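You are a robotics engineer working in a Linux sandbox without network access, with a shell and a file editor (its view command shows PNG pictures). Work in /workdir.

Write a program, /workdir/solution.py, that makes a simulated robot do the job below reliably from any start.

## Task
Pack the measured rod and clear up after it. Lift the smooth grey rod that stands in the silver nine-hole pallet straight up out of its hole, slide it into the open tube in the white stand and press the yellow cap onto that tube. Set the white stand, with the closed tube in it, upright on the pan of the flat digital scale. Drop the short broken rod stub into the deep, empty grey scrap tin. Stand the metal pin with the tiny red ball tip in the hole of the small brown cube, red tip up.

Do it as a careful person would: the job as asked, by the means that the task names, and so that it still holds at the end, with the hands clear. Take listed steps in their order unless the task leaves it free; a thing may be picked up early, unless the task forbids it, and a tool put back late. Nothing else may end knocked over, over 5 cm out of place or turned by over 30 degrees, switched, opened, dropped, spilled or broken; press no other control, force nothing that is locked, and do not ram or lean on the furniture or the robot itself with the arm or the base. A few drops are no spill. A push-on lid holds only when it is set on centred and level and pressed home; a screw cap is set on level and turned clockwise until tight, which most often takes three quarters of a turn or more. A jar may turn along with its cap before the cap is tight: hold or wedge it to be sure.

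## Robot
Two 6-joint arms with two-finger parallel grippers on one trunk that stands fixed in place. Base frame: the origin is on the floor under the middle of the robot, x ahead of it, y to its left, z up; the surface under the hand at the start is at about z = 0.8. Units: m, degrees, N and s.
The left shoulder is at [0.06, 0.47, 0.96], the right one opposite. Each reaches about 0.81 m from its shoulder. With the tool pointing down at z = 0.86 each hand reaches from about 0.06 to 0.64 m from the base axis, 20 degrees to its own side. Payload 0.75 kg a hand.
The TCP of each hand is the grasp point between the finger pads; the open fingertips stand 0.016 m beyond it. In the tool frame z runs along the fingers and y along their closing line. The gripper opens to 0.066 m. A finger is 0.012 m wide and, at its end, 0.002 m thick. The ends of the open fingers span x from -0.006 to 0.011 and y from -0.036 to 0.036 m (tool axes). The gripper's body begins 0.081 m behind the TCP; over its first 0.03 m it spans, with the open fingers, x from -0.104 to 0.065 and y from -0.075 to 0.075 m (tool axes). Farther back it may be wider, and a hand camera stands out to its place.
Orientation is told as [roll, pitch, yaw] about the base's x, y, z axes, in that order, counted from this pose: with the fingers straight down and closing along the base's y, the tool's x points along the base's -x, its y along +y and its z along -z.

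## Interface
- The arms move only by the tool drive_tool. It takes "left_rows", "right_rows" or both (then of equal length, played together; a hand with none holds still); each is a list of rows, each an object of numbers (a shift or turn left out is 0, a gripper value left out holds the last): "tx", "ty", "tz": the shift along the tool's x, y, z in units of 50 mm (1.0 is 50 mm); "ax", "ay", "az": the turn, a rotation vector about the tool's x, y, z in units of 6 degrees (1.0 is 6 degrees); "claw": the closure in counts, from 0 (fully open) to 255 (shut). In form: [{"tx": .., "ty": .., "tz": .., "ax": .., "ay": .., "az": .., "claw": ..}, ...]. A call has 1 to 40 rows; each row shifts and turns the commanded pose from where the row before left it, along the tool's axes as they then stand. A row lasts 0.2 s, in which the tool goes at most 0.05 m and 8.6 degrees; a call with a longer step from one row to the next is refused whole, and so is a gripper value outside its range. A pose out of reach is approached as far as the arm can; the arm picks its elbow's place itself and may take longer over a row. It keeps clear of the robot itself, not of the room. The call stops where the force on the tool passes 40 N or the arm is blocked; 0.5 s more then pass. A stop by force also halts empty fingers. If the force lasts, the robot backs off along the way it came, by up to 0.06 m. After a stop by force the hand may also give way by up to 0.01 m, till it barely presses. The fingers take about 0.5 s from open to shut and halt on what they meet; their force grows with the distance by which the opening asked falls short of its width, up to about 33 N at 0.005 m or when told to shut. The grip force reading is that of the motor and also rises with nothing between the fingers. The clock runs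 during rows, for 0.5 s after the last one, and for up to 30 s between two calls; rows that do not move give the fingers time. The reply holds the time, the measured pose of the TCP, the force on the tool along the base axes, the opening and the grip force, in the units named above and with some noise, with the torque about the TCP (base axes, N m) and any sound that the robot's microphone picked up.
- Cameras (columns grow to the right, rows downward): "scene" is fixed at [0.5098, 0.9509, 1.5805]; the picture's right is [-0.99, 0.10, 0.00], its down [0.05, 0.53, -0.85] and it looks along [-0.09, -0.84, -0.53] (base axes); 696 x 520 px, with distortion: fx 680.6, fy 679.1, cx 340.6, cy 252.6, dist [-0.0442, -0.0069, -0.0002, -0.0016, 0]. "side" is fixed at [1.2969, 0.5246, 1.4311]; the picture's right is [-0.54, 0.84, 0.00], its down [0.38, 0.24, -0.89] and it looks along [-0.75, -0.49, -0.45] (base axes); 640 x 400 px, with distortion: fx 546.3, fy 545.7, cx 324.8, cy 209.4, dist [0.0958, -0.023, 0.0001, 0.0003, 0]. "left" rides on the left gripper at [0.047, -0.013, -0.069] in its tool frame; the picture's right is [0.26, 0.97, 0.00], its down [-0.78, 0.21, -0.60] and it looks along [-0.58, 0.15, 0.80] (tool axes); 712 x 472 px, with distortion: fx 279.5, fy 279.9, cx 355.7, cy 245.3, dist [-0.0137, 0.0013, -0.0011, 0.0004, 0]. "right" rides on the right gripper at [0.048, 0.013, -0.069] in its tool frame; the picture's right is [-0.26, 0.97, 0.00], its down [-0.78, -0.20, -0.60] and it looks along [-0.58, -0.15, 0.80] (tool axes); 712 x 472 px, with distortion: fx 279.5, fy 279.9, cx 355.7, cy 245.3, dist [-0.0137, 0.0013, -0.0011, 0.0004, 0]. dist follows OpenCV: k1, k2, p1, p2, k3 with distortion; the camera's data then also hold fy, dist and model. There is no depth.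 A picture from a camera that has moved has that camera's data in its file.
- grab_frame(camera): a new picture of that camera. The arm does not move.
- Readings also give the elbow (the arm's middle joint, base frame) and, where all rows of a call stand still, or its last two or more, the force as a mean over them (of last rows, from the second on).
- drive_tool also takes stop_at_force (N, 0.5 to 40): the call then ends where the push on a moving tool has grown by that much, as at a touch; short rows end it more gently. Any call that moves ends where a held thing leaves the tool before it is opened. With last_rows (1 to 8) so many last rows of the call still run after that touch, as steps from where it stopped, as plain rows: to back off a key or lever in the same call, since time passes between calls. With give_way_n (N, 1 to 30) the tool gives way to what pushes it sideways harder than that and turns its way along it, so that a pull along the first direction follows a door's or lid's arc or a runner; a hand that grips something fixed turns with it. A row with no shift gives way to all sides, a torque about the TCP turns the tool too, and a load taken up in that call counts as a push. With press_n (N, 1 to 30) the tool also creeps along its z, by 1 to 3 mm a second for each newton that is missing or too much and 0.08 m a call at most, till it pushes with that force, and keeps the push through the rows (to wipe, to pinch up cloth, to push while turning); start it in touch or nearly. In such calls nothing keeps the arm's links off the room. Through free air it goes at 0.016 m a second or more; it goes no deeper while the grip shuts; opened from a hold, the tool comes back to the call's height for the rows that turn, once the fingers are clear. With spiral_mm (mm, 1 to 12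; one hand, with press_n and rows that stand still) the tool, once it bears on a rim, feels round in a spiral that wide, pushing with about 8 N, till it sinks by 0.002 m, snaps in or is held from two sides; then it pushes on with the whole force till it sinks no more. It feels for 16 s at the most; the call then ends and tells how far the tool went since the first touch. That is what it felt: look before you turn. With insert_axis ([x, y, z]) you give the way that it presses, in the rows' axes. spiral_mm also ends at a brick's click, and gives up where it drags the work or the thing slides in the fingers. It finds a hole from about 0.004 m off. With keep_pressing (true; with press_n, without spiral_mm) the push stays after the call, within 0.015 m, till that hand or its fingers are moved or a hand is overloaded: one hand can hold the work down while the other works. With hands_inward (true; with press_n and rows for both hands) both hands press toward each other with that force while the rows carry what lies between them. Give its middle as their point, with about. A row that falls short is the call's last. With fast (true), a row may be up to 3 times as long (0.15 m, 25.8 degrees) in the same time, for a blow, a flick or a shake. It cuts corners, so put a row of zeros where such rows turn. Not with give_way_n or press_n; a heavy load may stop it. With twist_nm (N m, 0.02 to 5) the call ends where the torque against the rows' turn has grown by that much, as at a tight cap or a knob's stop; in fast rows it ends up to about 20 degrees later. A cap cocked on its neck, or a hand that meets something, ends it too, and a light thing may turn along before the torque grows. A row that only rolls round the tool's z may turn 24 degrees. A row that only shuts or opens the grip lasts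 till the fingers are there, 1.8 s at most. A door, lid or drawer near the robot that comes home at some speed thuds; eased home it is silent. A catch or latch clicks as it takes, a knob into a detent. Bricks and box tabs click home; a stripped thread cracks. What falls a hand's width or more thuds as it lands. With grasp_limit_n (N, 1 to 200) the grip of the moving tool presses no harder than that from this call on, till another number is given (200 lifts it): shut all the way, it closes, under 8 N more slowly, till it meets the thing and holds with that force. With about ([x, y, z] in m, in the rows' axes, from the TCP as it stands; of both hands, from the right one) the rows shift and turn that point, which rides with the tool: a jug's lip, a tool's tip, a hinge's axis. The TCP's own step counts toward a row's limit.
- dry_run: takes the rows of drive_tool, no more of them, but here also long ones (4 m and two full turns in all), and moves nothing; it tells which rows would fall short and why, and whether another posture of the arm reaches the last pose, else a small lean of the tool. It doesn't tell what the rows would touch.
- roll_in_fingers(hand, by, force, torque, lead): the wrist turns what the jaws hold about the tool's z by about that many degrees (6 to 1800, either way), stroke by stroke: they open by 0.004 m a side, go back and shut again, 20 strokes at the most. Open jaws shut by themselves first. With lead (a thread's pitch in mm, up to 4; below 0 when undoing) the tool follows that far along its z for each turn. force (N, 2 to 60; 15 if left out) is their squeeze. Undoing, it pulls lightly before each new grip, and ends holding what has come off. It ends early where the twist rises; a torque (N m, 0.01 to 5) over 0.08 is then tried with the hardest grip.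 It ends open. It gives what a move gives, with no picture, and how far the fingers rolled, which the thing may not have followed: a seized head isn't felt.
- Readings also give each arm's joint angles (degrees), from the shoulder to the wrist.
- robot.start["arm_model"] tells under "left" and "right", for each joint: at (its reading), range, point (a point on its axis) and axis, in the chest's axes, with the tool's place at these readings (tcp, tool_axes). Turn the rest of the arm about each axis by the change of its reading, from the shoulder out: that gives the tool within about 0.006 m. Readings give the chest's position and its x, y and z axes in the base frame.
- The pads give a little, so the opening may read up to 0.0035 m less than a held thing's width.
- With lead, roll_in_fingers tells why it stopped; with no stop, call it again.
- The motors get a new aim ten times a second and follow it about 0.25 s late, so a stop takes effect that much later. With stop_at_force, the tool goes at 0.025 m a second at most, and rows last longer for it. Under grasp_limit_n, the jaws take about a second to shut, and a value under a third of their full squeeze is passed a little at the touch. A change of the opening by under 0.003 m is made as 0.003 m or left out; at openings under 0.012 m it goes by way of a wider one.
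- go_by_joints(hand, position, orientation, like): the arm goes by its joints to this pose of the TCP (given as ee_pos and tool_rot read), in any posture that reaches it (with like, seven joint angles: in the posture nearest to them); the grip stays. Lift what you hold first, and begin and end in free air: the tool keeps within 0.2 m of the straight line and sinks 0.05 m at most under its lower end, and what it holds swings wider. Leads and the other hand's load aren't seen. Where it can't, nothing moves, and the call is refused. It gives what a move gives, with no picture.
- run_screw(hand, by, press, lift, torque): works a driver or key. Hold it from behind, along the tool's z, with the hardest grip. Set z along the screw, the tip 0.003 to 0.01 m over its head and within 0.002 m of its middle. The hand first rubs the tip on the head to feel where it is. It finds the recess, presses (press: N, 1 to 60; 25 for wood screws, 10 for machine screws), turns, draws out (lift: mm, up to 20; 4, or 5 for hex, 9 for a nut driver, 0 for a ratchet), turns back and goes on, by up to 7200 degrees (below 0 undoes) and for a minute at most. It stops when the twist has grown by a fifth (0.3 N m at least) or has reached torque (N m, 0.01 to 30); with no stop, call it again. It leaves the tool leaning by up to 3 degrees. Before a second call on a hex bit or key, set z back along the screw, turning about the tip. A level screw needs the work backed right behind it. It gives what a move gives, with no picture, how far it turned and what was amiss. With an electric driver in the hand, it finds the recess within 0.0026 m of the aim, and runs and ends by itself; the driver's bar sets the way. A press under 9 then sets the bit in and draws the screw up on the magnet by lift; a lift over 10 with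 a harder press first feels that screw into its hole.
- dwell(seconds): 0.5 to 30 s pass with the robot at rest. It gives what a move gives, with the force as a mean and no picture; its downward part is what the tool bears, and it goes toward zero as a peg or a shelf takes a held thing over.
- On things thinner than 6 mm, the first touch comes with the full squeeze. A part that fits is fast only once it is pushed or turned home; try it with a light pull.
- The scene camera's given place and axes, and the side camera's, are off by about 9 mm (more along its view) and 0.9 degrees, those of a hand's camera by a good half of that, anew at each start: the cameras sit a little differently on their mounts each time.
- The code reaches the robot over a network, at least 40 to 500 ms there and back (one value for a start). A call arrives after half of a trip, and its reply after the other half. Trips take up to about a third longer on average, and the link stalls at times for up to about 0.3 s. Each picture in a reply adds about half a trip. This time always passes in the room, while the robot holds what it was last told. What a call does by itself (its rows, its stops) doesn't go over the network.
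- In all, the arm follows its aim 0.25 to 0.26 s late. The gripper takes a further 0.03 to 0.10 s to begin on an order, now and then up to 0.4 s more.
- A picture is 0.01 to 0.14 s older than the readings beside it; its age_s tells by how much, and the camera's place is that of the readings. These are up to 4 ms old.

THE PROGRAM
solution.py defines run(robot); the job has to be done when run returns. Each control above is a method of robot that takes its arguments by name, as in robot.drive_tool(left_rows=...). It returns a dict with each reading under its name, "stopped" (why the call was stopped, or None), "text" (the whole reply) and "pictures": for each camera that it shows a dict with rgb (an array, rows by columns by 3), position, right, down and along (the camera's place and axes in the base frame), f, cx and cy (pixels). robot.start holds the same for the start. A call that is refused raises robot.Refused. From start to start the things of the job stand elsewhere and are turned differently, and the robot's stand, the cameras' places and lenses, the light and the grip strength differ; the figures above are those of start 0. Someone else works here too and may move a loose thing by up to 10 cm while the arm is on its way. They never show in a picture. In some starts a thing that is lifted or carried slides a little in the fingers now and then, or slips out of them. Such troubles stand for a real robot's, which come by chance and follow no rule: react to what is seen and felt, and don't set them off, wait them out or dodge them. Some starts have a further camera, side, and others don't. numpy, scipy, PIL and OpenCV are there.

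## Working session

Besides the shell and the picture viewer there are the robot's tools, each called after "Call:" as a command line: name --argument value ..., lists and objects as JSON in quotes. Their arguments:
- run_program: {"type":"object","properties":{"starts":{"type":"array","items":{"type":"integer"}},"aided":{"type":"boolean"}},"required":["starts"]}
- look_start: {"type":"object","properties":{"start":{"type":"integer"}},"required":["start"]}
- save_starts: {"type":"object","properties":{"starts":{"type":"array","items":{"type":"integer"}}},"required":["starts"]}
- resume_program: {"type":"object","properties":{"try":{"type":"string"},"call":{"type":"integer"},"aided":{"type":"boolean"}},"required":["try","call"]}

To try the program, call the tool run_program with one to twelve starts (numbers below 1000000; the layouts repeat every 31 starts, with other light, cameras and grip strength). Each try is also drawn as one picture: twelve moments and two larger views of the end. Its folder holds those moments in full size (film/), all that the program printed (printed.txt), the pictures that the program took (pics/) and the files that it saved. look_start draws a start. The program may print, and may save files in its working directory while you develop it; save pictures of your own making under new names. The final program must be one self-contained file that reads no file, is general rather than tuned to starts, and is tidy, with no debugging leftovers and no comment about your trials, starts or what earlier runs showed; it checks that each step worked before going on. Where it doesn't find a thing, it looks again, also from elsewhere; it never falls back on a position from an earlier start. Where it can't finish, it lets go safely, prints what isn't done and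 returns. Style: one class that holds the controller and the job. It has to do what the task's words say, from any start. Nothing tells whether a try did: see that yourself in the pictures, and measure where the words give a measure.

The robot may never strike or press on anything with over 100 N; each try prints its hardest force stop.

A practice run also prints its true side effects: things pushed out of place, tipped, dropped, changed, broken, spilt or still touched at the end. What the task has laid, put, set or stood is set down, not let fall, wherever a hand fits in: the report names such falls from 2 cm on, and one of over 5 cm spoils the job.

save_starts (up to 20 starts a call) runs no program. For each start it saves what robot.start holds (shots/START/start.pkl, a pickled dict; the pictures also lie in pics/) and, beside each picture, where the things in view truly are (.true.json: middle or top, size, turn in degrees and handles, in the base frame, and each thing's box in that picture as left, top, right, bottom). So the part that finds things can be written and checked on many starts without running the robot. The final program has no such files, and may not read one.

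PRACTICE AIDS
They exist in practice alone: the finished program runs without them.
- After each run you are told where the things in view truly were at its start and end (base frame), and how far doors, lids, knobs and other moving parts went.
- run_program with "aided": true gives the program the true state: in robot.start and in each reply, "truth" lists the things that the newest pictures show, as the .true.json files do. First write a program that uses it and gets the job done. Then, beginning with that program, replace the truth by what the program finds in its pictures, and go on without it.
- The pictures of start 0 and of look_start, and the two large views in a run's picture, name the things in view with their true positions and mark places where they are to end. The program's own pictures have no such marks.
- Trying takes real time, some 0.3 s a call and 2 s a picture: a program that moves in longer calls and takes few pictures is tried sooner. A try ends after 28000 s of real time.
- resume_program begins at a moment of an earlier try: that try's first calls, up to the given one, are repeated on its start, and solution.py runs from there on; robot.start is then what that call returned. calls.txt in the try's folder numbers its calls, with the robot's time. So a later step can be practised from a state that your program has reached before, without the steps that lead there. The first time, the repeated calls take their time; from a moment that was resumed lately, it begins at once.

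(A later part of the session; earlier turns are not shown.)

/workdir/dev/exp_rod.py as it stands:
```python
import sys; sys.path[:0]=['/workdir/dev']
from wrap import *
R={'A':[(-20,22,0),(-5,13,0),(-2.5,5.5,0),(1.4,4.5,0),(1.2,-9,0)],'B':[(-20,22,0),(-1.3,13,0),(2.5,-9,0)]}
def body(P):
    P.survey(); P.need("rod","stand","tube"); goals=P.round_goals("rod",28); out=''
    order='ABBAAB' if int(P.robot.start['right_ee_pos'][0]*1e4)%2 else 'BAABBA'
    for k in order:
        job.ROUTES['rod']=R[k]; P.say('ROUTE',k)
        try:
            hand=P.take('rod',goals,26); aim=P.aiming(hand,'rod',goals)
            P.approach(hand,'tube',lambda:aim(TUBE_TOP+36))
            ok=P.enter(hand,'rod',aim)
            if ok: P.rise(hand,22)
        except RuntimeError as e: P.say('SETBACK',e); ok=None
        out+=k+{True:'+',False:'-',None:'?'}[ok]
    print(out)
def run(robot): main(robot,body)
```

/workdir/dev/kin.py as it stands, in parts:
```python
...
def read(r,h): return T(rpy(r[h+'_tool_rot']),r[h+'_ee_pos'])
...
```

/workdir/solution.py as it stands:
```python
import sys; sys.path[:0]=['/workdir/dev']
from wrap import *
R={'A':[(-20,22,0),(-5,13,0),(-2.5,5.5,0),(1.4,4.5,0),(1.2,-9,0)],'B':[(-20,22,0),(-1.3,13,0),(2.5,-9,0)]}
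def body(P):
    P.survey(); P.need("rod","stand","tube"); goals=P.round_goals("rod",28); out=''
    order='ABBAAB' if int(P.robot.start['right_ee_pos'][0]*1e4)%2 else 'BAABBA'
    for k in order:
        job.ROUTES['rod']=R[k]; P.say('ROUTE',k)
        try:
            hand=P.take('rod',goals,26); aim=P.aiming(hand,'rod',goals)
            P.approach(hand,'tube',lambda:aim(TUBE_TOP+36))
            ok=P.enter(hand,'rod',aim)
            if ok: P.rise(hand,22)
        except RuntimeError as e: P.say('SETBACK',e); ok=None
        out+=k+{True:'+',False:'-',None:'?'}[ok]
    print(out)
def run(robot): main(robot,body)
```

```bash
cd /workdir/dev; ALL=1 ./py ent2.py rod 031 | cut -c1-260
```

```text
31_47 + rel -37 (-3.6 1.0 13.1) (-2.3 1.7 11.9) (-3.2 0.6 9.8) (-2.7 0.2 8.5) (-3.0 -0.2 7.1) (-2.7 -0.1 5.4) (-1.9 -0.6 4.1) (0.4 -0.1 4.7) (0.6 0.0 4.0) (1.7 1.2 1.1) (0.3 -0.1 -2.1)
31_47 - rel -37 (-1.5 0.4 14.0) (-0.8 0.6 13.8) (-0.9 0.1 12.6) (-1.0 0.0 10.9) (-1.2 -0.4 9.2) (-0.6 -0.0 7.9) (-0.0 -0.2 5.7) (0.2 -0.2 3.4) (1.3 0.7 2.2) (0.9 0.2 0.6) (1.5 0.8 0.1)
31_47 + rel -37 (-0.1 -0.0 14.6) (0.1 -0.0 13.2) (-0.0 -0.6 10.7) (0.1 -0.4 10.2) (0.1 -0.5 8.3) (-0.1 -0.5 7.1) (-0.1 -0.5 5.2) (0.6 0.2 3.9) (1.0 0.2 2.6) (1.0 0.7 1.4) (1.0 0.5 -0.3)
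31_47 - rel -37 (-7.5 -1.4 10.9) (-8.4 -1.4 8.3) (-6.4 -1.8 6.0) (-4.4 -1.7 3.9) (-2.8 -0.9 4.2) (-0.8 -0.6 4.3) (0.9 -0.1 4.5) (1.8 -0.0 2.9) (1.5 -0.7 1.0) (3.1 0.1 -0.3)
31_47 - rel -36 (-5.4 0.7 12.0) (-3.4 2.1 12.5) (-4.2 0.8 9.5) (-2.9 -0.4 9.3) (-2.9 -1.0 8.4) (-2.5 -0.7 7.0) (-2.2 -0.4 5.4) (-1.8 -0.1 4.0) (-1.2 -1.0 4.0) (1.5 0.6 4.1) (3.2 2.0 4.8) (1.9 0.8 0.4)
31_47 + rel -35 (-2.4 0.1 13.6) (-1.2 0.6 11.2) (-1.5 0.1 8.9) (-1.5 -0.2 7.7) (0.1 0.7 7.4) (0.5 0.6 6.0) (0.5 0.1 4.5) (0.8 -0.4 3.3) (1.3 -0.0 1.6) (1.2 -0.0 0.4)
31_56 - rel -12 (-1.3 -0.3 12.8) (-0.9 -0.6 10.3) (-1.4 -0.9 8.5) (-1.1 -1.0 6.8) (-1.0 -0.8 4.2) (-0.3 -0.7 2.6) (0.3 -0.5 2.0) (0.8 -0.3 0.8) (2.3 0.2 0.7) (3.5 0.3 0.6) (4.8 0.5 -0.5)
31_56 - rel -12 (-5.0 0.2 14.0) (-4.8 0.3 11.2) (-4.6 0.2 10.8) (-3.6 0.3 9.9) (-3.2 0.0 8.2) (-2.8 0.3 7.5) (-1.8 -0.1 6.8) (-1.0 0.0 6.7) (-1.0 0.1 4.4) (-1.6 -0.1 1.8) (0.7 0.3 2.5) (3.1 0.5 2.0) (2.1 0.1 -0.3)
31_56 - rel -12 (-5.5 0.6 14.7) (-3.7 1.0 14.6) (-3.8 0.7 11.7) (-3.8 0.7 9.7) (-3.7 -0.1 9.4) (-3.4 -0.1 8.7) (-3.0 -0.2 7.4) (-3.2 -0.4 5.6) (-2.2 -0.3 4.5) (-0.4 0.1 4.1) (0.8 0.1 4.4) (3.0 0.5 2.4) (2.5 0.1 -0.6)
31_56 + rel -11 (-1.9 1.4 13.1) (-1.8 -0.3 8.1) (-1.9 -0.4 7.8) (-1.8 -0.3 5.3) (-1.0 -0.0 3.3) (-0.2 -0.2 1.6) (0.2 0.0 -0.1)
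31_56 + rel -11 (-1.2 0.3 12.6) (-0.1 0.1 9.2) (0.1 0.1 8.8) (-0.6 0.1 4.6) (-0.1 0.1 4.1) (0.1 0.0 3.3) (0.3 0.0 2.0) (0.8 0.1 1.5) (1.3 -0.0 1.1) (1.8 0.3 -0.6)
31_56 + rel -10 (-5.6 0.2 14.6) (-3.5 0.4 14.3) (-3.5 -0.1 11.0) (-3.3 -0.1 10.6) (-4.3 -0.1 6.5) (-4.2 -0.2 6.3) (-4.5 -0.2 3.9) (-3.9 -1.5 2.7) (-0.5 -1.0 4.6) (1.0 -0.8 4.7) (0.7 -0.5 1.1) (0.7 -0.5 0.9) (1.2 -0.4 0.6) (1.5 -0.2 -0.6)
31_57 + rel -34 (-1.9 0.7 14.1) (-0.6 1.4 11.8) (-0.7 -0.1 8.2) (-0.3 0.2 7.9) (-0.2 0.1 5.8) (-0.1 0.0 5.4) (0.2 0.2 4.9) (0.9 0.9 4.8) (-0.2 0.1 0.3)
31_57 - rel -33 (-5.6 -1.1 14.3) (-4.9 -1.3 10.4) (-4.8 -1.3 9.0) (-3.6 -0.6 6.3) (-3.4 -0.5 6.5) (-3.5 -0.3 4.9) (-3.2 -0.3 3.7) (-0.6 -0.3 3.7) (0.8 0.1 4.6) (1.6 0.6 4.1) (1.2 0.3 1.6) (1.7 0.5 1.2) (2.2 0.9 0.3)
31_57 - rel -32 (-7.9 -2.2 8.9) (-6.3 -1.6 8.3) (-6.2 -2.0 5.0) (-5.8 -2.6 4.0) (-4.1 -1.7 4.0) (-1.9 -0.7 5.3) (-0.8 -0.1 4.2) (0.4 0.4 4.4) (1.9 0.6 4.4) (1.8 0.7 1.8) (2.1 0.4 1.5) (3.0 0.3 0.0)
31_57 + rel -33 (-1.1 0.9 14.0) (-0.9 1.8 8.9) (-1.1 1.5 7.5) (0.7 -0.1 6.7) (0.6 -0.1 6.3) (-0.2 -0.5 2.7) (-0.1 -0.3 2.4) (0.2 -0.2 2.3) (0.0 -0.3 0.1)
31_57 + rel -34 (-1.8 0.1 13.6) (-0.9 1.0 10.9) (-0.7 0.3 8.8) (-0.7 -0.5 6.7) (-0.6 -0.7 6.2) (0.5 -0.1 5.7) (0.2 -0.2 3.6) (1.3 0.5 3.7) (1.3 0.8 2.5) (1.3 0.6 0.5)
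31_57 - rel -33 (-4.9 -1.3 11.8) (-4.6 -0.9 9.7) (-4.6 -1.2 6.7) (-3.0 -0.1 5.6) (-2.0 0.4 4.4) (-0.8 0.6 5.4) (0.9 -0.5 4.2) (1.7 0.4 3.2) (1.5 0.1 1.6) (2.3 -0.8 -0.2)
31_64 + rel -42 (-1.9 0.6 13.1) (-1.5 0.8 11.4) (-1.4 0.3 10.8) (-1.3 0.1 10.5) (-0.3 0.4 8.0) (-0.1 0.2 7.0) (0.0 0.2 6.1) (0.1 0.4 3.8) (0.8 -0.5 2.9) (0.9 -0.2 1.3) (1.0 -0.0 -0.6)
31_64 + rel -42 (-5.1 0.6 14.3) (-4.6 1.2 12.4) (-4.1 0.6 11.6) (-3.6 0.4 11.2) (-3.4 0.3 9.7) (-3.2 0.3 8.1) (-3.4 0.3 6.4) (-2.2 -0.4 5.5) (-1.2 -1.2 3.2) (1.3 -0.1 4.1) (2.3 1.1 3.3) (2.1 0.5 0.1)
31_64 - rel -43 (-5.2 0.5 14.5) (-3.5 0.6 12.6) (-3.8 -0.4 10.9) (-3.8 -0.7 9.7) (-3.6 -0.3 8.0) (-3.3 -0.4 6.7) (-2.7 -0.1 6.0) (-1.4 -0.8 4.9) (-0.1 -0.2 4.9) (1.5 1.0 4.2) (2.2 1.4 2.9) (1.9 0.3 0.1)
31_64 - rel -41 (-1.8 0.0 14.0) (0.5 -0.4 13.0) (-0.4 -1.1 9.5) (-0.4 -1.1 9.2) (-0.2 -1.2 6.4) (-0.4 -1.0 5.7) (-0.2 -0.8 3.2) (0.1 -0.1 2.1) (0.8 0.6 0.4)
31_64 + rel -40 (-2.9 -0.6 13.3) (-1.8 -0.1 12.0) (-1.6 -0.3 11.6) (-1.1 -0.1 9.4) (-0.2 0.6 8.3) (-0.0 1.0 7.9) (-0.7 0.4 5.0) (-0.4 -0.4 3.4) (0.1 -0.8 0.8) (0.7 -0.2 0.1)
31_64 - rel -41 (-5.5 0.5 12.4) (-4.1 1.3 10.7) (-4.5 0.4 9.3) (-4.0 0.1 8.6) (-3.9 -0.6 6.6) (-3.4 -1.1 3.9) (-2.0 -0.8 3.3) (0.1 -0.4 5.1) (1.6 -0.1 4.4) (2.6 -1.1 3.2) (2.4 -1.0 2.2) (2.3 -0.4 1.4) (3.2 -0.6 0.2)
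31_69 - rel   3 (-5.2 0.4 12.6) (-5.4 0.2 10.4) (-4.9 0.4 7.7) (-3.7 0.2 7.0) (-2.0 -0.1 6.3) (-1.9 -0.2 6.2) (-1.9 -0.2 4.2) (1.4 -0.3 4.7) (1.1 -0.3 1.1) (1.1 -0.3 0.8) (1.2 -0.4 0.4)
31_69 - rel -16 (-1.5 0.4 13.8) (-1.1 0.5 9.6) (-1.5 1.3 9.1) (-0.9 0.5 7.2) (-0.8 -0.1 6.1) (-0.8 -0.3 3.0) (-0.6 -1.3 0.0)
31_69 - rel -15 (-2.0 0.3 13.2) (-2.3 -0.2 7.7) (-2.1 -0.3 5.8) (-1.8 -0.5 5.5) (0.6 0.1 3.1) (1.6 0.4 1.8) (1.7 0.3 1.5) (2.0 0.3 -0.2)
31_69 - rel -17 (-6.0 0.6 14.2) (-5.5 0.7 8.6) (-5.4 0.3 8.3) (-3.5 0.4 6.5) (-2.8 0.3 6.0) (-1.7 0.1 4.7) (0.4 -0.8 4.7) (1.7 -0.4 4.8) (-0.3 -0.7 0.4)
31_69 + rel -16 (-5.1 -0.3 13.5) (-5.7 -0.2 9.6) (-5.6 -0.6 7.4) (-3.2 -0.2 6.3) (-1.7 0.1 5.4) (-0.3 0.1 5.3) (1.1 -0.2 4.5) (1.4 -0.3 5.5) (1.4 -0.4 5.8) (1.4 -0.0 2.5) (0.1 -0.6 -2.8)
31_69 - rel -17 (-1.9 -0.1 13.0) (-3.6 -0.1 2.2)
0 30 [-3.61  0.11 13.29] [2.09 0.77 1.21]
1 30 [-2.92  0.31 10.63] [2.17 0.91 2.43]
2 29 [-2.92 -0.11  9.08] [1.96 0.82 1.88]
3 29 [-2.29 -0.26  7.78] [1.58 0.68 2.11]
4 29 [-1.75 -0.22  6.45] [1.56 0.54 1.82]
5 29 [-1.25 -0.14  5.43] [1.5  0.47 1.89]
6 29 [-0.78 -0.24  4.12] [1.53 0.37 1.8 ]
7 27 [ 0.08 -0.13  3.75] [1.48 0.45 1.53]
8 26 [ 0.53 -0.15  2.63] [1.09 0.53 1.73]
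9 22 [1.38 0.13 1.84] [1.04 0.56 1.7 ]
10 16 [1.61 0.3  1.15] [1.17 0.76 2.09]
11 9 [2.19 0.27 0.94] [0.74 0.41 0.83]
12 5 [2.23 0.02 0.05] [0.63 0.51 0.43]
```

```bash
cd /workdir/dev; ALL=1 ./py ent2.py rod 030 | cut -c1-220; ALL=1 ./py ent.py rod 030 | tail -2; ls
```

```text
30_44 + rel -33 (-3.9 0.7 10.4) (-2.4 1.2 9.6) (-1.8 1.4 8.4) (-1.5 0.1 6.8) (-1.4 -0.1 4.5) (-1.4 -0.2 4.2) (-1.0 -0.2 3.2) (-0.7 -0.1 1.5) (-0.5 -0.1 -0.2)
30_44 + rel -32 (-1.9 0.2 10.6) (-2.2 -0.4 8.1) (-2.1 -0.5 7.0) (-2.2 -0.5 4.9) (-2.3 -0.3 2.4) (-1.8 0.0 1.2) (-0.6 -0.4 -0.0)
30_44 + rel -33 (-2.3 -0.1 10.3) (-0.6 -0.5 10.2) (-0.9 -1.0 7.4) (-0.8 -1.1 7.1) (-0.2 -1.0 5.0) (-0.9 0.2 3.4) (-1.0 -0.1 2.0) (-0.1 0.6 1.2) (-0.4 0.7 -0.7)
30_44 + rel -33 (-3.6 -1.2 9.4) (-2.4 -0.6 9.0) (-2.4 -0.7 7.3) (-1.9 -0.6 6.4) (-1.2 0.2 5.5) (-1.0 0.5 4.8) (-0.5 0.7 2.8) (-0.4 0.7 1.5) (-0.3 0.9 -0.1)
30_44 + rel -32 (-3.3 0.3 10.9) (-1.0 0.0 10.9) (-1.6 -0.2 8.3) (-3.0 -0.5 5.9) (-2.7 -0.1 5.4) (-2.5 -0.2 4.5) (-2.2 0.3 3.4) (-1.7 0.5 1.0) (-1.1 -0.3 -0.1)
30_44 - rel -33 (-2.7 0.3 9.8) (-1.5 0.1 9.0) (-0.8 0.2 8.3) (-0.8 0.1 6.3) (-0.9 0.2 5.2) (-0.7 0.4 4.6) (-1.3 0.1 1.7) (-1.0 0.3 1.2) (-0.9 0.7 0.0)
30_47 - rel -37 (-6.1 -0.6 8.1) (-6.0 -0.6 6.0) (-5.7 -1.7 1.8) (-1.9 -1.3 1.3) (-1.2 -1.0 -0.3)
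30_47 + rel -38 (-2.7 0.1 11.1) (-1.5 0.6 9.5) (-1.7 0.3 7.4) (-0.8 0.0 6.5) (-0.7 0.1 5.8) (-1.0 -0.3 4.3) (-0.7 -0.1 3.0) (-0.2 0.0 1.0) (-0.3 -0.2 0.5)
30_47 - rel -38 (-3.2 -0.2 10.8) (-2.2 -0.1 9.5) (-2.3 -0.6 8.6) (-2.3 -0.8 6.8) (-2.2 -0.6 3.3) (-1.9 -1.2 -0.0)
30_47 + rel -37 (-4.5 -0.8 11.2) (-1.9 1.0 10.4) (-2.6 -0.2 7.3) (-2.1 0.1 6.6) (-1.8 -0.5 4.9) (-1.3 -0.0 4.4) (-1.0 0.1 3.1) (-0.7 0.5 2.0) (-0.2 -0.1 0.6) (0.1 -0.0 -1.1)
30_47 - rel -36 (-5.5 -2.1 7.0) (-4.0 -0.8 6.6) (-3.6 -1.4 5.0) (-3.9 -1.6 1.4) (-2.7 -0.6 -0.3)
30_47 + rel -36 (-2.2 -0.2 10.8) (-0.7 -0.1 9.9) (-0.6 -0.1 9.3) (-1.2 -0.3 7.0) (-1.3 -1.0 4.5) (-1.4 -1.0 1.9) (0.0 0.0 1.3) (0.3 0.6 0.2)
30_56 - rel -11 (-2.8 -0.6 8.9) (-1.9 -0.4 6.3) (-2.5 -0.7 4.6) (-2.5 -0.7 2.6) (-2.7 -0.6 0.0)
30_56 - rel -11 (-4.9 -0.6 7.4) (-4.8 -0.2 4.3) (-3.2 -0.0 3.3) (-1.4 -0.4 1.5) (-1.2 -0.5 1.1) (-0.1 -0.4 -0.0)
30_56 - rel -11 (-7.3 -0.6 5.2) (-5.3 -0.4 4.9) (-5.1 -0.3 0.8) (-1.6 -0.0 -0.5)
30_56 + rel -10 (-1.4 0.2 10.1) (-0.7 1.1 9.4) (-0.3 0.8 9.0) (-0.9 -0.1 5.4) (-0.3 -0.5 4.9) (-1.1 -0.6 1.5) (-0.9 -0.6 1.0) (-0.2 -0.6 0.4)
30_56 + rel  -9 (-2.3 -0.0 11.0) (-1.2 -0.1 10.9) (-1.2 -0.1 9.5) (-1.0 -0.4 8.0) (-1.6 -0.6 5.1) (-1.3 -0.5 3.5) (-1.3 -0.4 3.0) (-0.5 -0.5 -0.1)
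30_56 + rel -10 (-4.2 -0.1 9.9) (-1.9 0.2 10.7) (-1.6 0.1 8.3) (-1.4 0.2 7.7) (-2.6 0.0 4.7) (-2.4 0.0 4.4) (-1.5 -1.0 1.1) (-0.9 -0.8 -0.1)
30_57 + rel -34 (-2.6 0.7 11.0) (-1.7 1.5 11.0) (-2.0 1.4 8.3) (-1.7 0.5 7.0) (-1.3 -0.6 4.8) (-1.1 -0.5 4.4) (-0.4 -0.0 1.8) (0.1 0.3 1.0) (-0.5 -0.0 -2.4)
30_57 + rel -16 (-3.7 -0.0 11.0) (-1.4 0.5 11.0) (-2.2 0.4 7.6) (-2.0 -1.1 6.6) (-1.9 -1.1 6.2) (-1.6 -1.0 5.0) (-1.0 -0.8 4.0) (-0.0 0.4 3.1) (-0.5 0.8 0.9) (-0.2 0.9 0.4)
30_57 + rel -34 (-5.9 -0.5 9.5) (-4.7 -0.1 5.9) (-4.2 -0.4 5.6) (-2.2 -0.4 4.2) (-1.6 -0.5 1.9) (-0.4 -0.6 2.3) (-0.3 -0.4 -0.7)
30_57 + rel -34 (-2.4 -0.6 10.0) (-1.2 -0.1 9.0) (-1.1 -0.4 7.8) (-1.0 -0.8 6.5) (-1.3 -0.8 4.1) (-0.1 -0.5 3.6) (0.2 -0.4 2.0) (-0.1 -0.3 0.2)
30_57 - rel -34 (-1.6 -0.4 10.0) (-0.7 0.4 8.7) (-2.1 -0.9 4.4) (-2.0 -1.0 4.1) (-1.6 -0.9 3.6) (-0.8 -0.5 1.7) (-0.8 -0.3 0.5)
30_57 - rel -33 (-4.6 -1.3 10.1) (-2.9 0.1 9.6) (-2.9 -0.3 9.1) (-3.0 -0.7 5.6) (-3.4 -0.8 2.4) (-2.9 -0.8 0.7) (0.4 0.7 1.0) (1.3 0.3 1.2) (2.6 0.8 0.7) (4.3 0.9 0.3)
30_64 - rel -41 (4.6 -1.8 10.1) (5.1 -0.9 9.0) (2.9 -2.0 2.5) (3.4 -2.9 0.1)
30_64 + rel  -6 (-4.0 0.3 10.5) (-3.6 0.4 9.8) (-3.0 0.6 8.6) (-2.5 0.1 7.2) (-1.9 0.3 6.1) (-1.4 0.1 5.0) (-0.9 0.2 3.3) (0.3 0.1 2.4) (-0.3 -0.0 -0.4)
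30_64 + rel  -6 (-3.4 0.7 11.0) (-1.1 -0.9 10.9) (-1.3 -1.1 10.0) (-2.7 -1.3 5.5) (-2.6 -0.7 5.2) (-2.7 -0.1 3.4) (-2.7 -0.3 0.4)
30_64 - rel  -6 (-2.2 -0.1 11.6) (-1.5 -1.9 10.3) (-2.1 -1.9 6.7) (-1.9 -1.5 6.3) (-1.8 -0.6 4.5) (-2.3 0.4 2.3) (-2.2 0.2 0.3)
30_64 + rel  -5 (-1.4 0.7 11.7) (0.0 1.2 10.5) (-0.7 1.2 7.6) (0.1 0.9 6.7) (-0.9 0.1 4.3) (-0.9 -0.4 3.5) (-0.9 -0.4 2.2) (-1.1 -0.5 1.0) (-0.0 -0.6 -0.4)
30_64 + rel  -5 (-4.4 1.1 10.9) (-1.9 0.5 10.1) (-2.1 0.4 9.4) (-3.0 -0.0 7.3) (-3.1 -0.5 6.2) (-2.7 -0.3 3.9) (-2.8 -0.3 1.0) (-2.0 -0.4 0.1)
30_69 - rel   2 (-4.4 0.2 10.0) (-3.2 0.0 8.4) (-2.9 0.2 7.1) (-2.8 0.3 6.6) (-2.1 0.4 5.7) (-1.4 0.3 2.9) (-1.3 0.2 0.7) (-0.6 0.1 0.0)
30_69 - rel   1 (-1.4 0.3 10.0) (-2.0 0.2 6.8) (-2.1 0.4 4.9) (-2.4 0.4 2.5) (-2.1 0.6 -0.0)
30_69 - rel   1 (-4.6 -0.2 8.1) (-3.6 -0.3 5.2) (-3.8 -0.2 1.8) (-1.4 0.0 -0.2)
30_69 - rel   1 (-6.6 -0.6 8.5) (-5.8 -0.2 5.5) (-3.3 0.2 5.6) (-2.3 0.3 3.6) (-1.6 0.5 2.8) (-1.3 0.4 -0.4)
30_69 + rel -17 (-4.3 0.1 10.1) (-3.4 -0.2 8.1) (-3.2 -0.2 7.0) (-3.3 -0.9 3.0) (-1.1 -0.3 1.4) (-0.4 0.3 0.9) (0.3 0.1 -0.7)
30_69 - rel -17 (-1.9 0.2 10.2) (-2.6 -0.2 2.2) (-1.3 -0.3 3.2) (-1.2 -0.7 3.1) (-1.0 -0.4 1.1) (-1.1 -0.3 0.4)
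0 36 [-3.33 -0.18  9.92] [2.01 0.68 1.36]
1 36 [-2.18 -0.01  8.52] [1.94 0.67 2.2 ]
2 36 [-2.15 -0.21  6.64] [1.46 0.8  2.43]
3 36 [-1.76 -0.46  4.93] [1.2  0.72 2.42]
4 33 [-1.7  -0.37  3.68] [0.76 0.46 2.02]
5 29 [-1.37 -0.23  2.84] [0.75 0.45 1.68]
6 25 [-0.97 -0.13  1.66] [0.84 0.4  1.3 ]
7 19 [-0.43  0.07  0.99] [0.72 0.45 0.84]
8 12 [-0.2   0.21 -0.14] [0.88 0.5  0.83]
9 3 [ 1.41  0.63 -0.15] [2.03 0.45 0.67]
1 20 [-0.5  -0.05 -0.7  -0.23 -0.08 -1.21 -0.28] [0.71 0.5  0.43 0.29 0.46 0.76 0.66]
0 16 [-1.34 -0.4  -0.81 -0.45  0.02 -2.14 -0.85] [1.39 0.81 0.35 0.44 0.49 1.41 0.81]
__pycache__
acc.py
ba.py
build.sh
capt.py
capx.py
crop.py
drops.py
e.py
ed.py
ent.py
ent2.py
err.py
exp_rod.py
fake.py
fine.py
fit1.py
fit1.txt
fitplay.py
fk
fnd.py
foot.py
foot2.py
fric.py
fric2.py
fric3.py
fric4.py
grips.py
hand.py
held.py
ih2.py
inhand.py
jl.py
keys.pkl
kin.py
l2.py
land.py
lay.py
layouts.py
lg
m0.png
m1.png
ov.py
pal.py
pale.py
pics.py
py
rp.py
rp2.py
sheet.py
show.py
slips.py
sm
stall.py
sv.py
sw.py
sw2.py
sw3.py
sw4.py
t.py
t1.py
t2.py
t3.py
t4.py
t5.py
t6.py
t7.py
t8.py
tq.py
tr.py
trials
troubles.py
vis.py
vis_gamma.py
wrap.py
wrapper_solution.py
z.py
```

```bash
cd /workdir; python3 - <<'E'
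s=open('dev/exp_rod.py').read()
import re
s=re.sub(r"R=\{.*\}\n","""R={'A':[(-19,20,0),(-1.6,12,0),(2,-9,0)],
'B':[(-19,20,15),(-7,11,15),(1.6,-2,15),(0.4,-6,15),(0.5,-12,0)],
'C':[(-19,20,-15),(7,12,-15),(-1.2,-2,-15),(-0.2,-6,-15),(0,-12,0)]}
""",s)
s=s.replace("order='ABBAAB' if int(P.robot.start['right_ee_pos'][0]*1e4)%2 else 'BAABBA'","order=['ABCABC','BCABCA','CABCAB'][int(P.robot.start['right_ee_pos'][0]*1e4)%3]")
open('dev/exp_rod.py','w').write(s)
E
cp dev/exp_rod.py solution.py; cat solution.py | head -6
```

```text
import sys; sys.path[:0]=['/workdir/dev']
from wrap import *
R={'A':[(-19,20,0),(-1.6,12,0),(2,-9,0)],
'B':[(-19,20,15),(-7,11,15),(1.6,-2,15),(0.4,-6,15),(0.5,-12,0)],
'C':[(-19,20,-15),(7,12,-15),(-1.2,-2,-15),(-0.2,-6,-15),(0,-12,0)]}
def body(P):
```

Call:
run_program --starts '[44,47,56,57,64,69]' --aided true

```text
start 44: the program ran to its end; ended at 387 s after 260 calls; force stops 0; side effects: pallet rod is still touched; picture: runs/032_start44/film.png
truly, at the start (base frame, m): carbide rod blank middle [0.519, -0.385, 0.894], turned -180.0 degrees; yellow cap packing tube top [0.55, -0.258, 0.809], turned -180.0 degrees; packing tube middle [0.55, -0.258, 0.85], turned -180.0 degrees; tube stand middle [0.55, -0.258, 0.82], turned -180.0 degrees; flat digital scale pan top [0.588, -0.108, 0.818], turned -90.0 degrees; broken rod stub middle [0.391, -0.099, 0.815], turned 83.0 degrees; carbide scrap tin middle [0.383, -0.024, 0.838], turned -169.0 degrees; ruby tipped master pin middle [0.455, -0.389, 0.869], turned -180.0 degrees; master pin stand bore top [0.37, -0.308, 0.808], turned -180.0 degrees; aluminium rod pallet middle [0.482, -0.427, 0.833], turned -180.0 degrees; oil felt tin middle [0.38, 0.172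, 0.808], turned -180.0 degrees; master pin stand middle [0.37, -0.308, 0.82], turned -180.0 degrees; machine hatch door middle [0.39, -0.645, 1.366], slid to 0.0 (shut 0.0, open 0.37); flat digital scale tare button middle [0.484, -0.163, 0.819], slid to -0.0 (shut 0.0, open 0.002); chuck jaw middle [0.35, -0.807, 1.145], slid to -0.0 (shut 0.0, open 0.003); tube cap middle [0.42, -0.238, 0.814], turned -180.0 degrees
truly, at the end (base frame, m): carbide rod blank middle [0.559, -0.26, 0.964], turned 169.0 degrees; yellow cap packing tube top [0.548, -0.258, 0.809], turned 176.0 degrees; packing tube middle [0.548, -0.258, 0.85], turned 176.0 degrees; tube stand middle [0.549, -0.258, 0.82], turned -180.0 degrees; flat digital scale pan top [0.588, -0.108, 0.818], turned -90.0 degrees; broken rod stub middle [0.391, -0.099, 0.815], turned 83.0 degrees; carbide scrap tin middle [0.383, -0.024, 0.838], turned -169.0 degrees; ruby tipped master pin middle [0.454, -0.389, 0.869], turned 180.0 degrees; master pin stand bore top [0.37, -0.308, 0.808], turned -180.0 degrees; flat digital scale tare button middle [0.484, -0.163, 0.819], slid to -0.0 (shut 0.0, open 0.002); tube cap middle [0.42, -0.238, 0.814], turned -180.0 degrees; aluminium rod pallet middle [0.482, -0.427, 0.833], turned -180.0 degrees; flat digital scale middle [0.57, -0.108, 0.809], turned -90.0 degrees; master pin stand middle [0.37, -0.308, 0.82], turned -180.0 degrees; felt oiling block middle [0.39, 0.292, 0.812], turned -165.0 degrees; steel setting block middle [0.782, -0.132, 0.811], turned -180.0 degrees
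truly, parts that move: machine hatch door slides from 0 (shut) to 370 (open) mm: 0 at the start, 0 to 0 on the way, 0 at the end; flat digital scale tare button slides from 0 (shut) to 2 (open) mm: -0 at the start, -0 to -0 on the way, -0 at the end; chuck jaw slides from 0 (shut) to 3 (open) mm: -0 at the start, -0 to -0 on the way, -0 at the end; ink pad lid turns from 0 (shut) to 180 (open) degrees: 180 at the start, 180 to 180 on the way, 180 at the end
C+A+B+C+A+B-

start 47: the program ran to its end; ended at 375 s after 251 calls; force stops 0; side effects: pallet rod is still touched; picture: runs/032_start47/film.png
truly, at the start (base frame, m): carbide rod blank middle [0.519, -0.342, 0.894], turned 180.0 degrees; yellow cap packing tube top [0.55, -0.216, 0.809], turned 180.0 degrees; packing tube middle [0.55, -0.216, 0.85], turned 180.0 degrees; tube stand middle [0.55, -0.216, 0.82], turned 180.0 degrees; flat digital scale pan top [0.588, -0.066, 0.818], turned -90.0 degrees; broken rod stub middle [0.4, -0.02, 0.815], turned -151.0 degrees; carbide scrap tin middle [0.396, 0.09, 0.838], turned -85.0 degrees; ruby tipped master pin middle [0.455, -0.347, 0.869], turned 180.0 degrees; master pin stand bore top [0.37, -0.266, 0.808], turned 180.0 degrees; rubber stamp middle [0.4, 0.55, 0.839], turned -100.0 degrees; felt oiling block middle [0.39, 0.334, 0.812], turned -165.0 degrees; bench brush middle [0.617, 0.497, 0.822], turned -160.0 degrees; ink pad lid middle [0.415, 0.677, 0.803], turned to 180.0 degrees (shut 0.0, open 180.0); oil felt tin middle [0.38, 0.214, 0.808], turned 180.0 degrees; master pin stand middle [0.37, -0.266, 0.82], turned 180.0 degrees; ink pad middle [0.415, 0.749, 0.807], turned 180.0 degrees
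truly, at the end (base frame, m): carbide rod blank middle [0.548, -0.215, 0.958], turned 168.0 degrees; yellow cap packing tube top [0.549, -0.216, 0.809], turned 176.0 degrees; packing tube middle [0.549, -0.216, 0.85], turned 176.0 degrees; tube stand middle [0.55, -0.216, 0.82], turned 180.0 degrees; flat digital scale pan top [0.588, -0.066, 0.818], turned -90.0 degrees; broken rod stub middle [0.4, -0.02, 0.815], turned -151.0 degrees; carbide scrap tin middle [0.396, 0.09, 0.838], turned -85.0 degrees; ruby tipped master pin middle [0.454, -0.347, 0.869], turned 180.0 degrees; master pin stand bore top [0.37, -0.266, 0.808], turned 180.0 degrees; flat digital scale tare button middle [0.484, -0.121, 0.819], slid to -0.0 (shut 0.0, open 0.002); tube cap middle [0.42, -0.196, 0.814], turned 180.0 degrees; aluminium rod pallet middle [0.482, -0.384, 0.833], turned 180.0 degrees; flat digital scale middle [0.57, -0.066, 0.809], turned -90.0 degrees; master pin stand middle [0.37, -0.266, 0.82], turned 180.0 degrees; rubber stamp middle [0.4, 0.55, 0.839], turned -100.0 degrees; felt oiling block middle [0.39, 0.334, 0.812], turned -165.0 degrees
truly, parts that move: ink pad lid turns from 0 (shut) to 180 (open) degrees: 180 at the start, 180 to 180 on the way, 180 at the end; flat digital scale tare button slides from 0 (shut) to 2 (open) mm: -0 at the start, -0 to -0 on the way, -0 at the end; machine hatch door slides from 0 (shut) to 370 (open) mm: 0 at the start, 0 to 0 on the way, 0 at the end
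C+A+B+C+A+B+

start 56: the program ran to its end; ended at 430 s after 229 calls; force stops 0; side effects: pallet rod is still touched; picture: runs/032_start56/film.png
truly, at the start (base frame, m): carbide rod blank middle [0.469, -0.201, 0.894], turned 180.0 degrees; yellow cap packing tube top [0.5, -0.075, 0.809], turned 180.0 degrees; packing tube middle [0.5, -0.075, 0.85], turned 180.0 degrees; tube stand middle [0.5, -0.075, 0.82], turned 180.0 degrees; flat digital scale pan top [0.538, 0.075, 0.818], turned -90.0 degrees; broken rod stub middle [0.348, 0.113, 0.815], turned -156.0 degrees; carbide scrap tin middle [0.348, 0.243, 0.838], turned -161.0 degrees; ruby tipped master pin middle [0.405, -0.206, 0.869], turned 180.0 degrees; master pin stand bore top [0.32, -0.125, 0.808], turned 180.0 degrees; tube cap middle [0.37, -0.055, 0.814], turned 180.0 degrees; flat digital scale tare button middle [0.434, 0.02, 0.819], slid to -0.0 (shut 0.0, open 0.002); master pin stand middle [0.32, -0.125, 0.82], turned 180.0 degrees; aluminium rod pallet middle [0.432, -0.243, 0.833], turned 180.0 degrees; flat digital scale middle [0.52, 0.075, 0.809], turned -90.0 degrees; oil felt tin middle [0.33, 0.355, 0.808], turned 180.0 degrees
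truly, at the end (base frame, m): carbide rod blank middle [0.49, -0.083, 0.973], turned -170.0 degrees; yellow cap packing tube top [0.5, -0.075, 0.809], turned 179.0 degrees; packing tube middle [0.5, -0.075, 0.85], turned 179.0 degrees; tube stand middle [0.5, -0.075, 0.82], turned 180.0 degrees; flat digital scale pan top [0.538, 0.075, 0.818], turned -90.0 degrees; broken rod stub middle [0.348, 0.113, 0.815], turned -156.0 degrees; carbide scrap tin middle [0.348, 0.243, 0.838], turned -161.0 degrees; ruby tipped master pin middle [0.404, -0.206, 0.869], turned 180.0 degrees; master pin stand bore top [0.32, -0.125, 0.808], turned 180.0 degrees; flat digital scale tare button middle [0.434, 0.02, 0.819], slid to -0.0 (shut 0.0, open 0.002); tube cap middle [0.37, -0.055, 0.814], turned 180.0 degrees; aluminium rod pallet middle [0.432, -0.243, 0.833], turned 180.0 degrees; flat digital scale middle [0.52, 0.075, 0.809], turned -90.0 degrees; master pin stand middle [0.32, -0.125, 0.82], turned 180.0 degrees; felt oiling block middle [0.34, 0.475, 0.812], turned -165.0 degrees; oil felt tin middle [0.33, 0.355, 0.808], turned 180.0 degrees
truly, parts that move: flat digital scale tare button slides from 0 (shut) to 2 (open) mm: -0 at the start, -0 to -0 on the way, -0 at the end; machine hatch door slides from 0 (shut) to 370 (open) mm: 0 at the start, 0 to 0 on the way, 0 at the end; ink pad lid turns from 0 (shut) to 180 (open) degrees: 180 at the start, 180 to 180 on the way, 180 at the end; measuring spindle turns from 0 (shut) to 360 (open) degrees: 0 at the start, 0 to 0 on the way, 0 at the end
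C+A-B-C+A-B-

start 57: the program ran to its end; ended at 457 s after 276 calls; force stops 0; side effects: pallet rod is still touched; picture: runs/032_start57/film.png
truly, at the start (base frame, m): carbide rod blank middle [0.569, -0.34, 0.894], turned 180.0 degrees; yellow cap packing tube top [0.6, -0.214, 0.809], turned 180.0 degrees; packing tube middle [0.6, -0.214, 0.85], turned 180.0 degrees; tube stand middle [0.6, -0.214, 0.82], turned 180.0 degrees; flat digital scale pan top [0.638, -0.064, 0.818], turned -90.0 degrees; broken rod stub middle [0.422, 0.042, 0.815], turned 81.0 degrees; carbide scrap tin middle [0.489, 0.102, 0.838], turned -81.0 degrees; ruby tipped master pin middle [0.505, -0.345, 0.869], turned 180.0 degrees; master pin stand bore top [0.42, -0.264, 0.808], turned 180.0 degrees; master pin stand middle [0.42, -0.264, 0.82], turned 180.0 degrees; oil felt tin middle [0.43, 0.216, 0.808], turned 180.0 degrees; tube cap middle [0.47, -0.194, 0.814], turned 180.0 degrees; flat digital scale tare button middle [0.534, -0.119, 0.819], slid to -0.0 (shut 0.0, open 0.002); aluminium rod pallet middle [0.532, -0.382, 0.833], turned 180.0 degrees; flat digital scale middle [0.62, -0.064, 0.809], turned -90.0 degrees; felt oiling block middle [0.44, 0.336, 0.812], turned -165.0 degrees
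truly, at the end (base frame, m): carbide rod blank middle [0.6, -0.216, 0.958], turned -150.0 degrees; yellow cap packing tube top [0.601, -0.215, 0.809], turned 176.0 degrees; packing tube middle [0.601, -0.215, 0.85], turned 176.0 degrees; tube stand middle [0.6, -0.214, 0.82], turned 180.0 degrees; flat digital scale pan top [0.638, -0.064, 0.818], turned -90.0 degrees; broken rod stub middle [0.422, 0.042, 0.815], turned 81.0 degrees; carbide scrap tin middle [0.489, 0.102, 0.838], turned -81.0 degrees; ruby tipped master pin middle [0.504, -0.345, 0.869], turned 180.0 degrees; master pin stand bore top [0.42, -0.264, 0.808], turned 180.0 degrees; flat digital scale tare button middle [0.534, -0.119, 0.819], slid to -0.0 (shut 0.0, open 0.002); tube cap middle [0.47, -0.194, 0.814], turned 180.0 degrees; aluminium rod pallet middle [0.532, -0.382, 0.833], turned 180.0 degrees; flat digital scale middle [0.62, -0.064, 0.809], turned -90.0 degrees; master pin stand middle [0.42, -0.264, 0.82], turned 180.0 degrees; steel setting block middle [0.832, -0.132, 0.811], turned 180.0 degrees; rubber stamp middle [0.45, 0.55, 0.839], turned -100.0 degrees
truly, parts that move: flat digital scale tare button slides from 0 (shut) to 2 (open) mm: -0 at the start, -0 to -0 on the way, -0 at the end; ink pad lid turns from 0 (shut) to 180 (open) degrees: 180 at the start, 180 to 180 on the way, 180 at the end; machine hatch door slides from 0 (shut) to 370 (open) mm: 0 at the start, 0 to 0 on the way, 0 at the end
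B+C+A+B+C+A+

start 64: the program ran to its end; ended at 399 s after 243 calls; force stops 0; side effects: pallet rod is still touched; picture: runs/032_start64/film.png
truly, at the start (base frame, m): carbide rod blank middle [0.5, -0.326, 0.894], turned 180.0 degrees; yellow cap packing tube top [0.531, -0.2, 0.809], turned 180.0 degrees; packing tube middle [0.531, -0.2, 0.85], turned 180.0 degrees; tube stand middle [0.531, -0.2, 0.82], turned 180.0 degrees; flat digital scale pan top [0.569, -0.05, 0.818], turned -90.0 degrees; broken rod stub middle [0.353, -0.013, 0.815], turned 133.0 degrees; carbide scrap tin middle [0.49, 0.124, 0.838], turned 64.0 degrees; ruby tipped master pin middle [0.436, -0.331, 0.869], turned 180.0 degrees; master pin stand bore top [0.351, -0.25, 0.808], turned 180.0 degrees; master pin stand middle [0.351, -0.25, 0.82], turned 180.0 degrees; flat digital scale tare button middle [0.465, -0.105, 0.819], slid to -0.0 (shut 0.0, open 0.002); tube cap middle [0.401, -0.18, 0.814], turned 180.0 degrees; aluminium rod pallet middle [0.463, -0.368, 0.833], turned 180.0 degrees; oil felt tin middle [0.361, 0.23, 0.808], turned 180.0 degrees; flat digital scale middle [0.551, -0.05, 0.809], turned -90.0 degrees; felt oiling block middle [0.371, 0.35, 0.812], turned -165.0 degrees
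truly, at the end (base frame, m): carbide rod blank middle [0.53, -0.2, 0.954], turned -121.0 degrees; yellow cap packing tube top [0.531, -0.2, 0.809], turned -177.0 degrees; packing tube middle [0.531, -0.2, 0.85], turned -177.0 degrees; tube stand middle [0.531, -0.2, 0.82], turned 180.0 degrees; flat digital scale pan top [0.569, -0.05, 0.818], turned -90.0 degrees; broken rod stub middle [0.353, -0.013, 0.815], turned 133.0 degrees; carbide scrap tin middle [0.49, 0.124, 0.838], turned 64.0 degrees; ruby tipped master pin middle [0.435, -0.331, 0.869], turned 180.0 degrees; master pin stand bore top [0.351, -0.25, 0.808], turned 180.0 degrees; flat digital scale tare button middle [0.465, -0.105, 0.819], slid to -0.0 (shut 0.0, open 0.002); tube cap middle [0.401, -0.18, 0.814], turned 180.0 degrees; aluminium rod pallet middle [0.463, -0.368, 0.833], turned 180.0 degrees; flat digital scale middle [0.551, -0.05, 0.809], turned -90.0 degrees; master pin stand middle [0.351, -0.25, 0.82], turned 180.0 degrees; rubber stamp middle [0.35, 0.5, 0.839], turned -100.0 degrees; steel setting block middle [0.732, -0.182, 0.811], turned 180.0 degrees
truly, parts that move: flat digital scale tare button slides from 0 (shut) to 2 (open) mm: -0 at the start, -0 to -0 on the way, -0 at the end; ink pad lid turns from 0 (shut) to 180 (open) degrees: 180 at the start, 180 to 180 on the way, 180 at the end
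A+B+C+A+B+C+

start 69: the program ran to its end; ended at 446 s after 250 calls; force stops 2, the hardest at 40 N; side effects: pallet rod is still touched; picture: runs/032_start69/film.png
truly, at the start (base frame, m): carbide rod blank middle [0.569, -0.217, 0.894], turned 180.0 degrees; yellow cap packing tube top [0.6, -0.091, 0.809], turned 180.0 degrees; packing tube middle [0.6, -0.091, 0.85], turned 180.0 degrees; tube stand middle [0.6, -0.091, 0.82], turned 180.0 degrees; flat digital scale pan top [0.638, 0.059, 0.818], turned -90.0 degrees; broken rod stub middle [0.509, -0.059, 0.815], turned -53.0 degrees; carbide scrap tin middle [0.427, 0.215, 0.838], turned -166.0 degrees; ruby tipped master pin middle [0.505, -0.222, 0.869], turned 180.0 degrees; master pin stand bore top [0.42, -0.141, 0.808], turned 180.0 degrees; master pin stand middle [0.42, -0.141, 0.82], turned 180.0 degrees; tube cap middle [0.47, -0.071, 0.814], turned 180.0 degrees; aluminium rod pallet middle [0.532, -0.259, 0.833], turned 180.0 degrees; flat digital scale tare button middle [0.534, 0.004, 0.819], slid to -0.0 (shut 0.0, open 0.002); oil felt tin middle [0.43, 0.339, 0.808], turned 180.0 degrees; flat digital scale middle [0.62, 0.059, 0.809], turned -90.0 degrees
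truly, at the end (base frame, m): carbide rod blank middle [0.602, -0.091, 0.967], turned 161.0 degrees; yellow cap packing tube top [0.6, -0.091, 0.809], turned 179.0 degrees; packing tube middle [0.6, -0.091, 0.85], turned 179.0 degrees; tube stand middle [0.6, -0.091, 0.82], turned 180.0 degrees; flat digital scale pan top [0.638, 0.059, 0.818], turned -90.0 degrees; broken rod stub middle [0.509, -0.059, 0.815], turned -53.0 degrees; carbide scrap tin middle [0.427, 0.215, 0.838], turned -166.0 degrees; ruby tipped master pin middle [0.504, -0.222, 0.869], turned 180.0 degrees; master pin stand bore top [0.42, -0.141, 0.808], turned 180.0 degrees; flat digital scale tare button middle [0.534, 0.004, 0.819], slid to -0.0 (shut 0.0, open 0.002); tube cap middle [0.47, -0.071, 0.814], turned 180.0 degrees; aluminium rod pallet middle [0.532, -0.259, 0.833], turned 180.0 degrees; flat digital scale middle [0.62, 0.059, 0.809], turned -90.0 degrees; master pin stand middle [0.42, -0.141, 0.82], turned 180.0 degrees; felt oiling block middle [0.44, 0.459, 0.812], turned -165.0 degrees; oil felt tin middle [0.43, 0.339, 0.808], turned 180.0 degrees
truly, parts that move: flat digital scale tare button slides from 0 (shut) to 2 (open) mm: -0 at the start, -0 to -0 on the way, -0 at the end; ink pad lid turns from 0 (shut) to 180 (open) degrees: 180 at the start, 180 to 180 on the way, 180 at the end; machine hatch door slides from 0 (shut) to 370 (open) mm: 0 at the start, 0 to 0 on the way, 0 at the end
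B+C-A-B+C+A-
```

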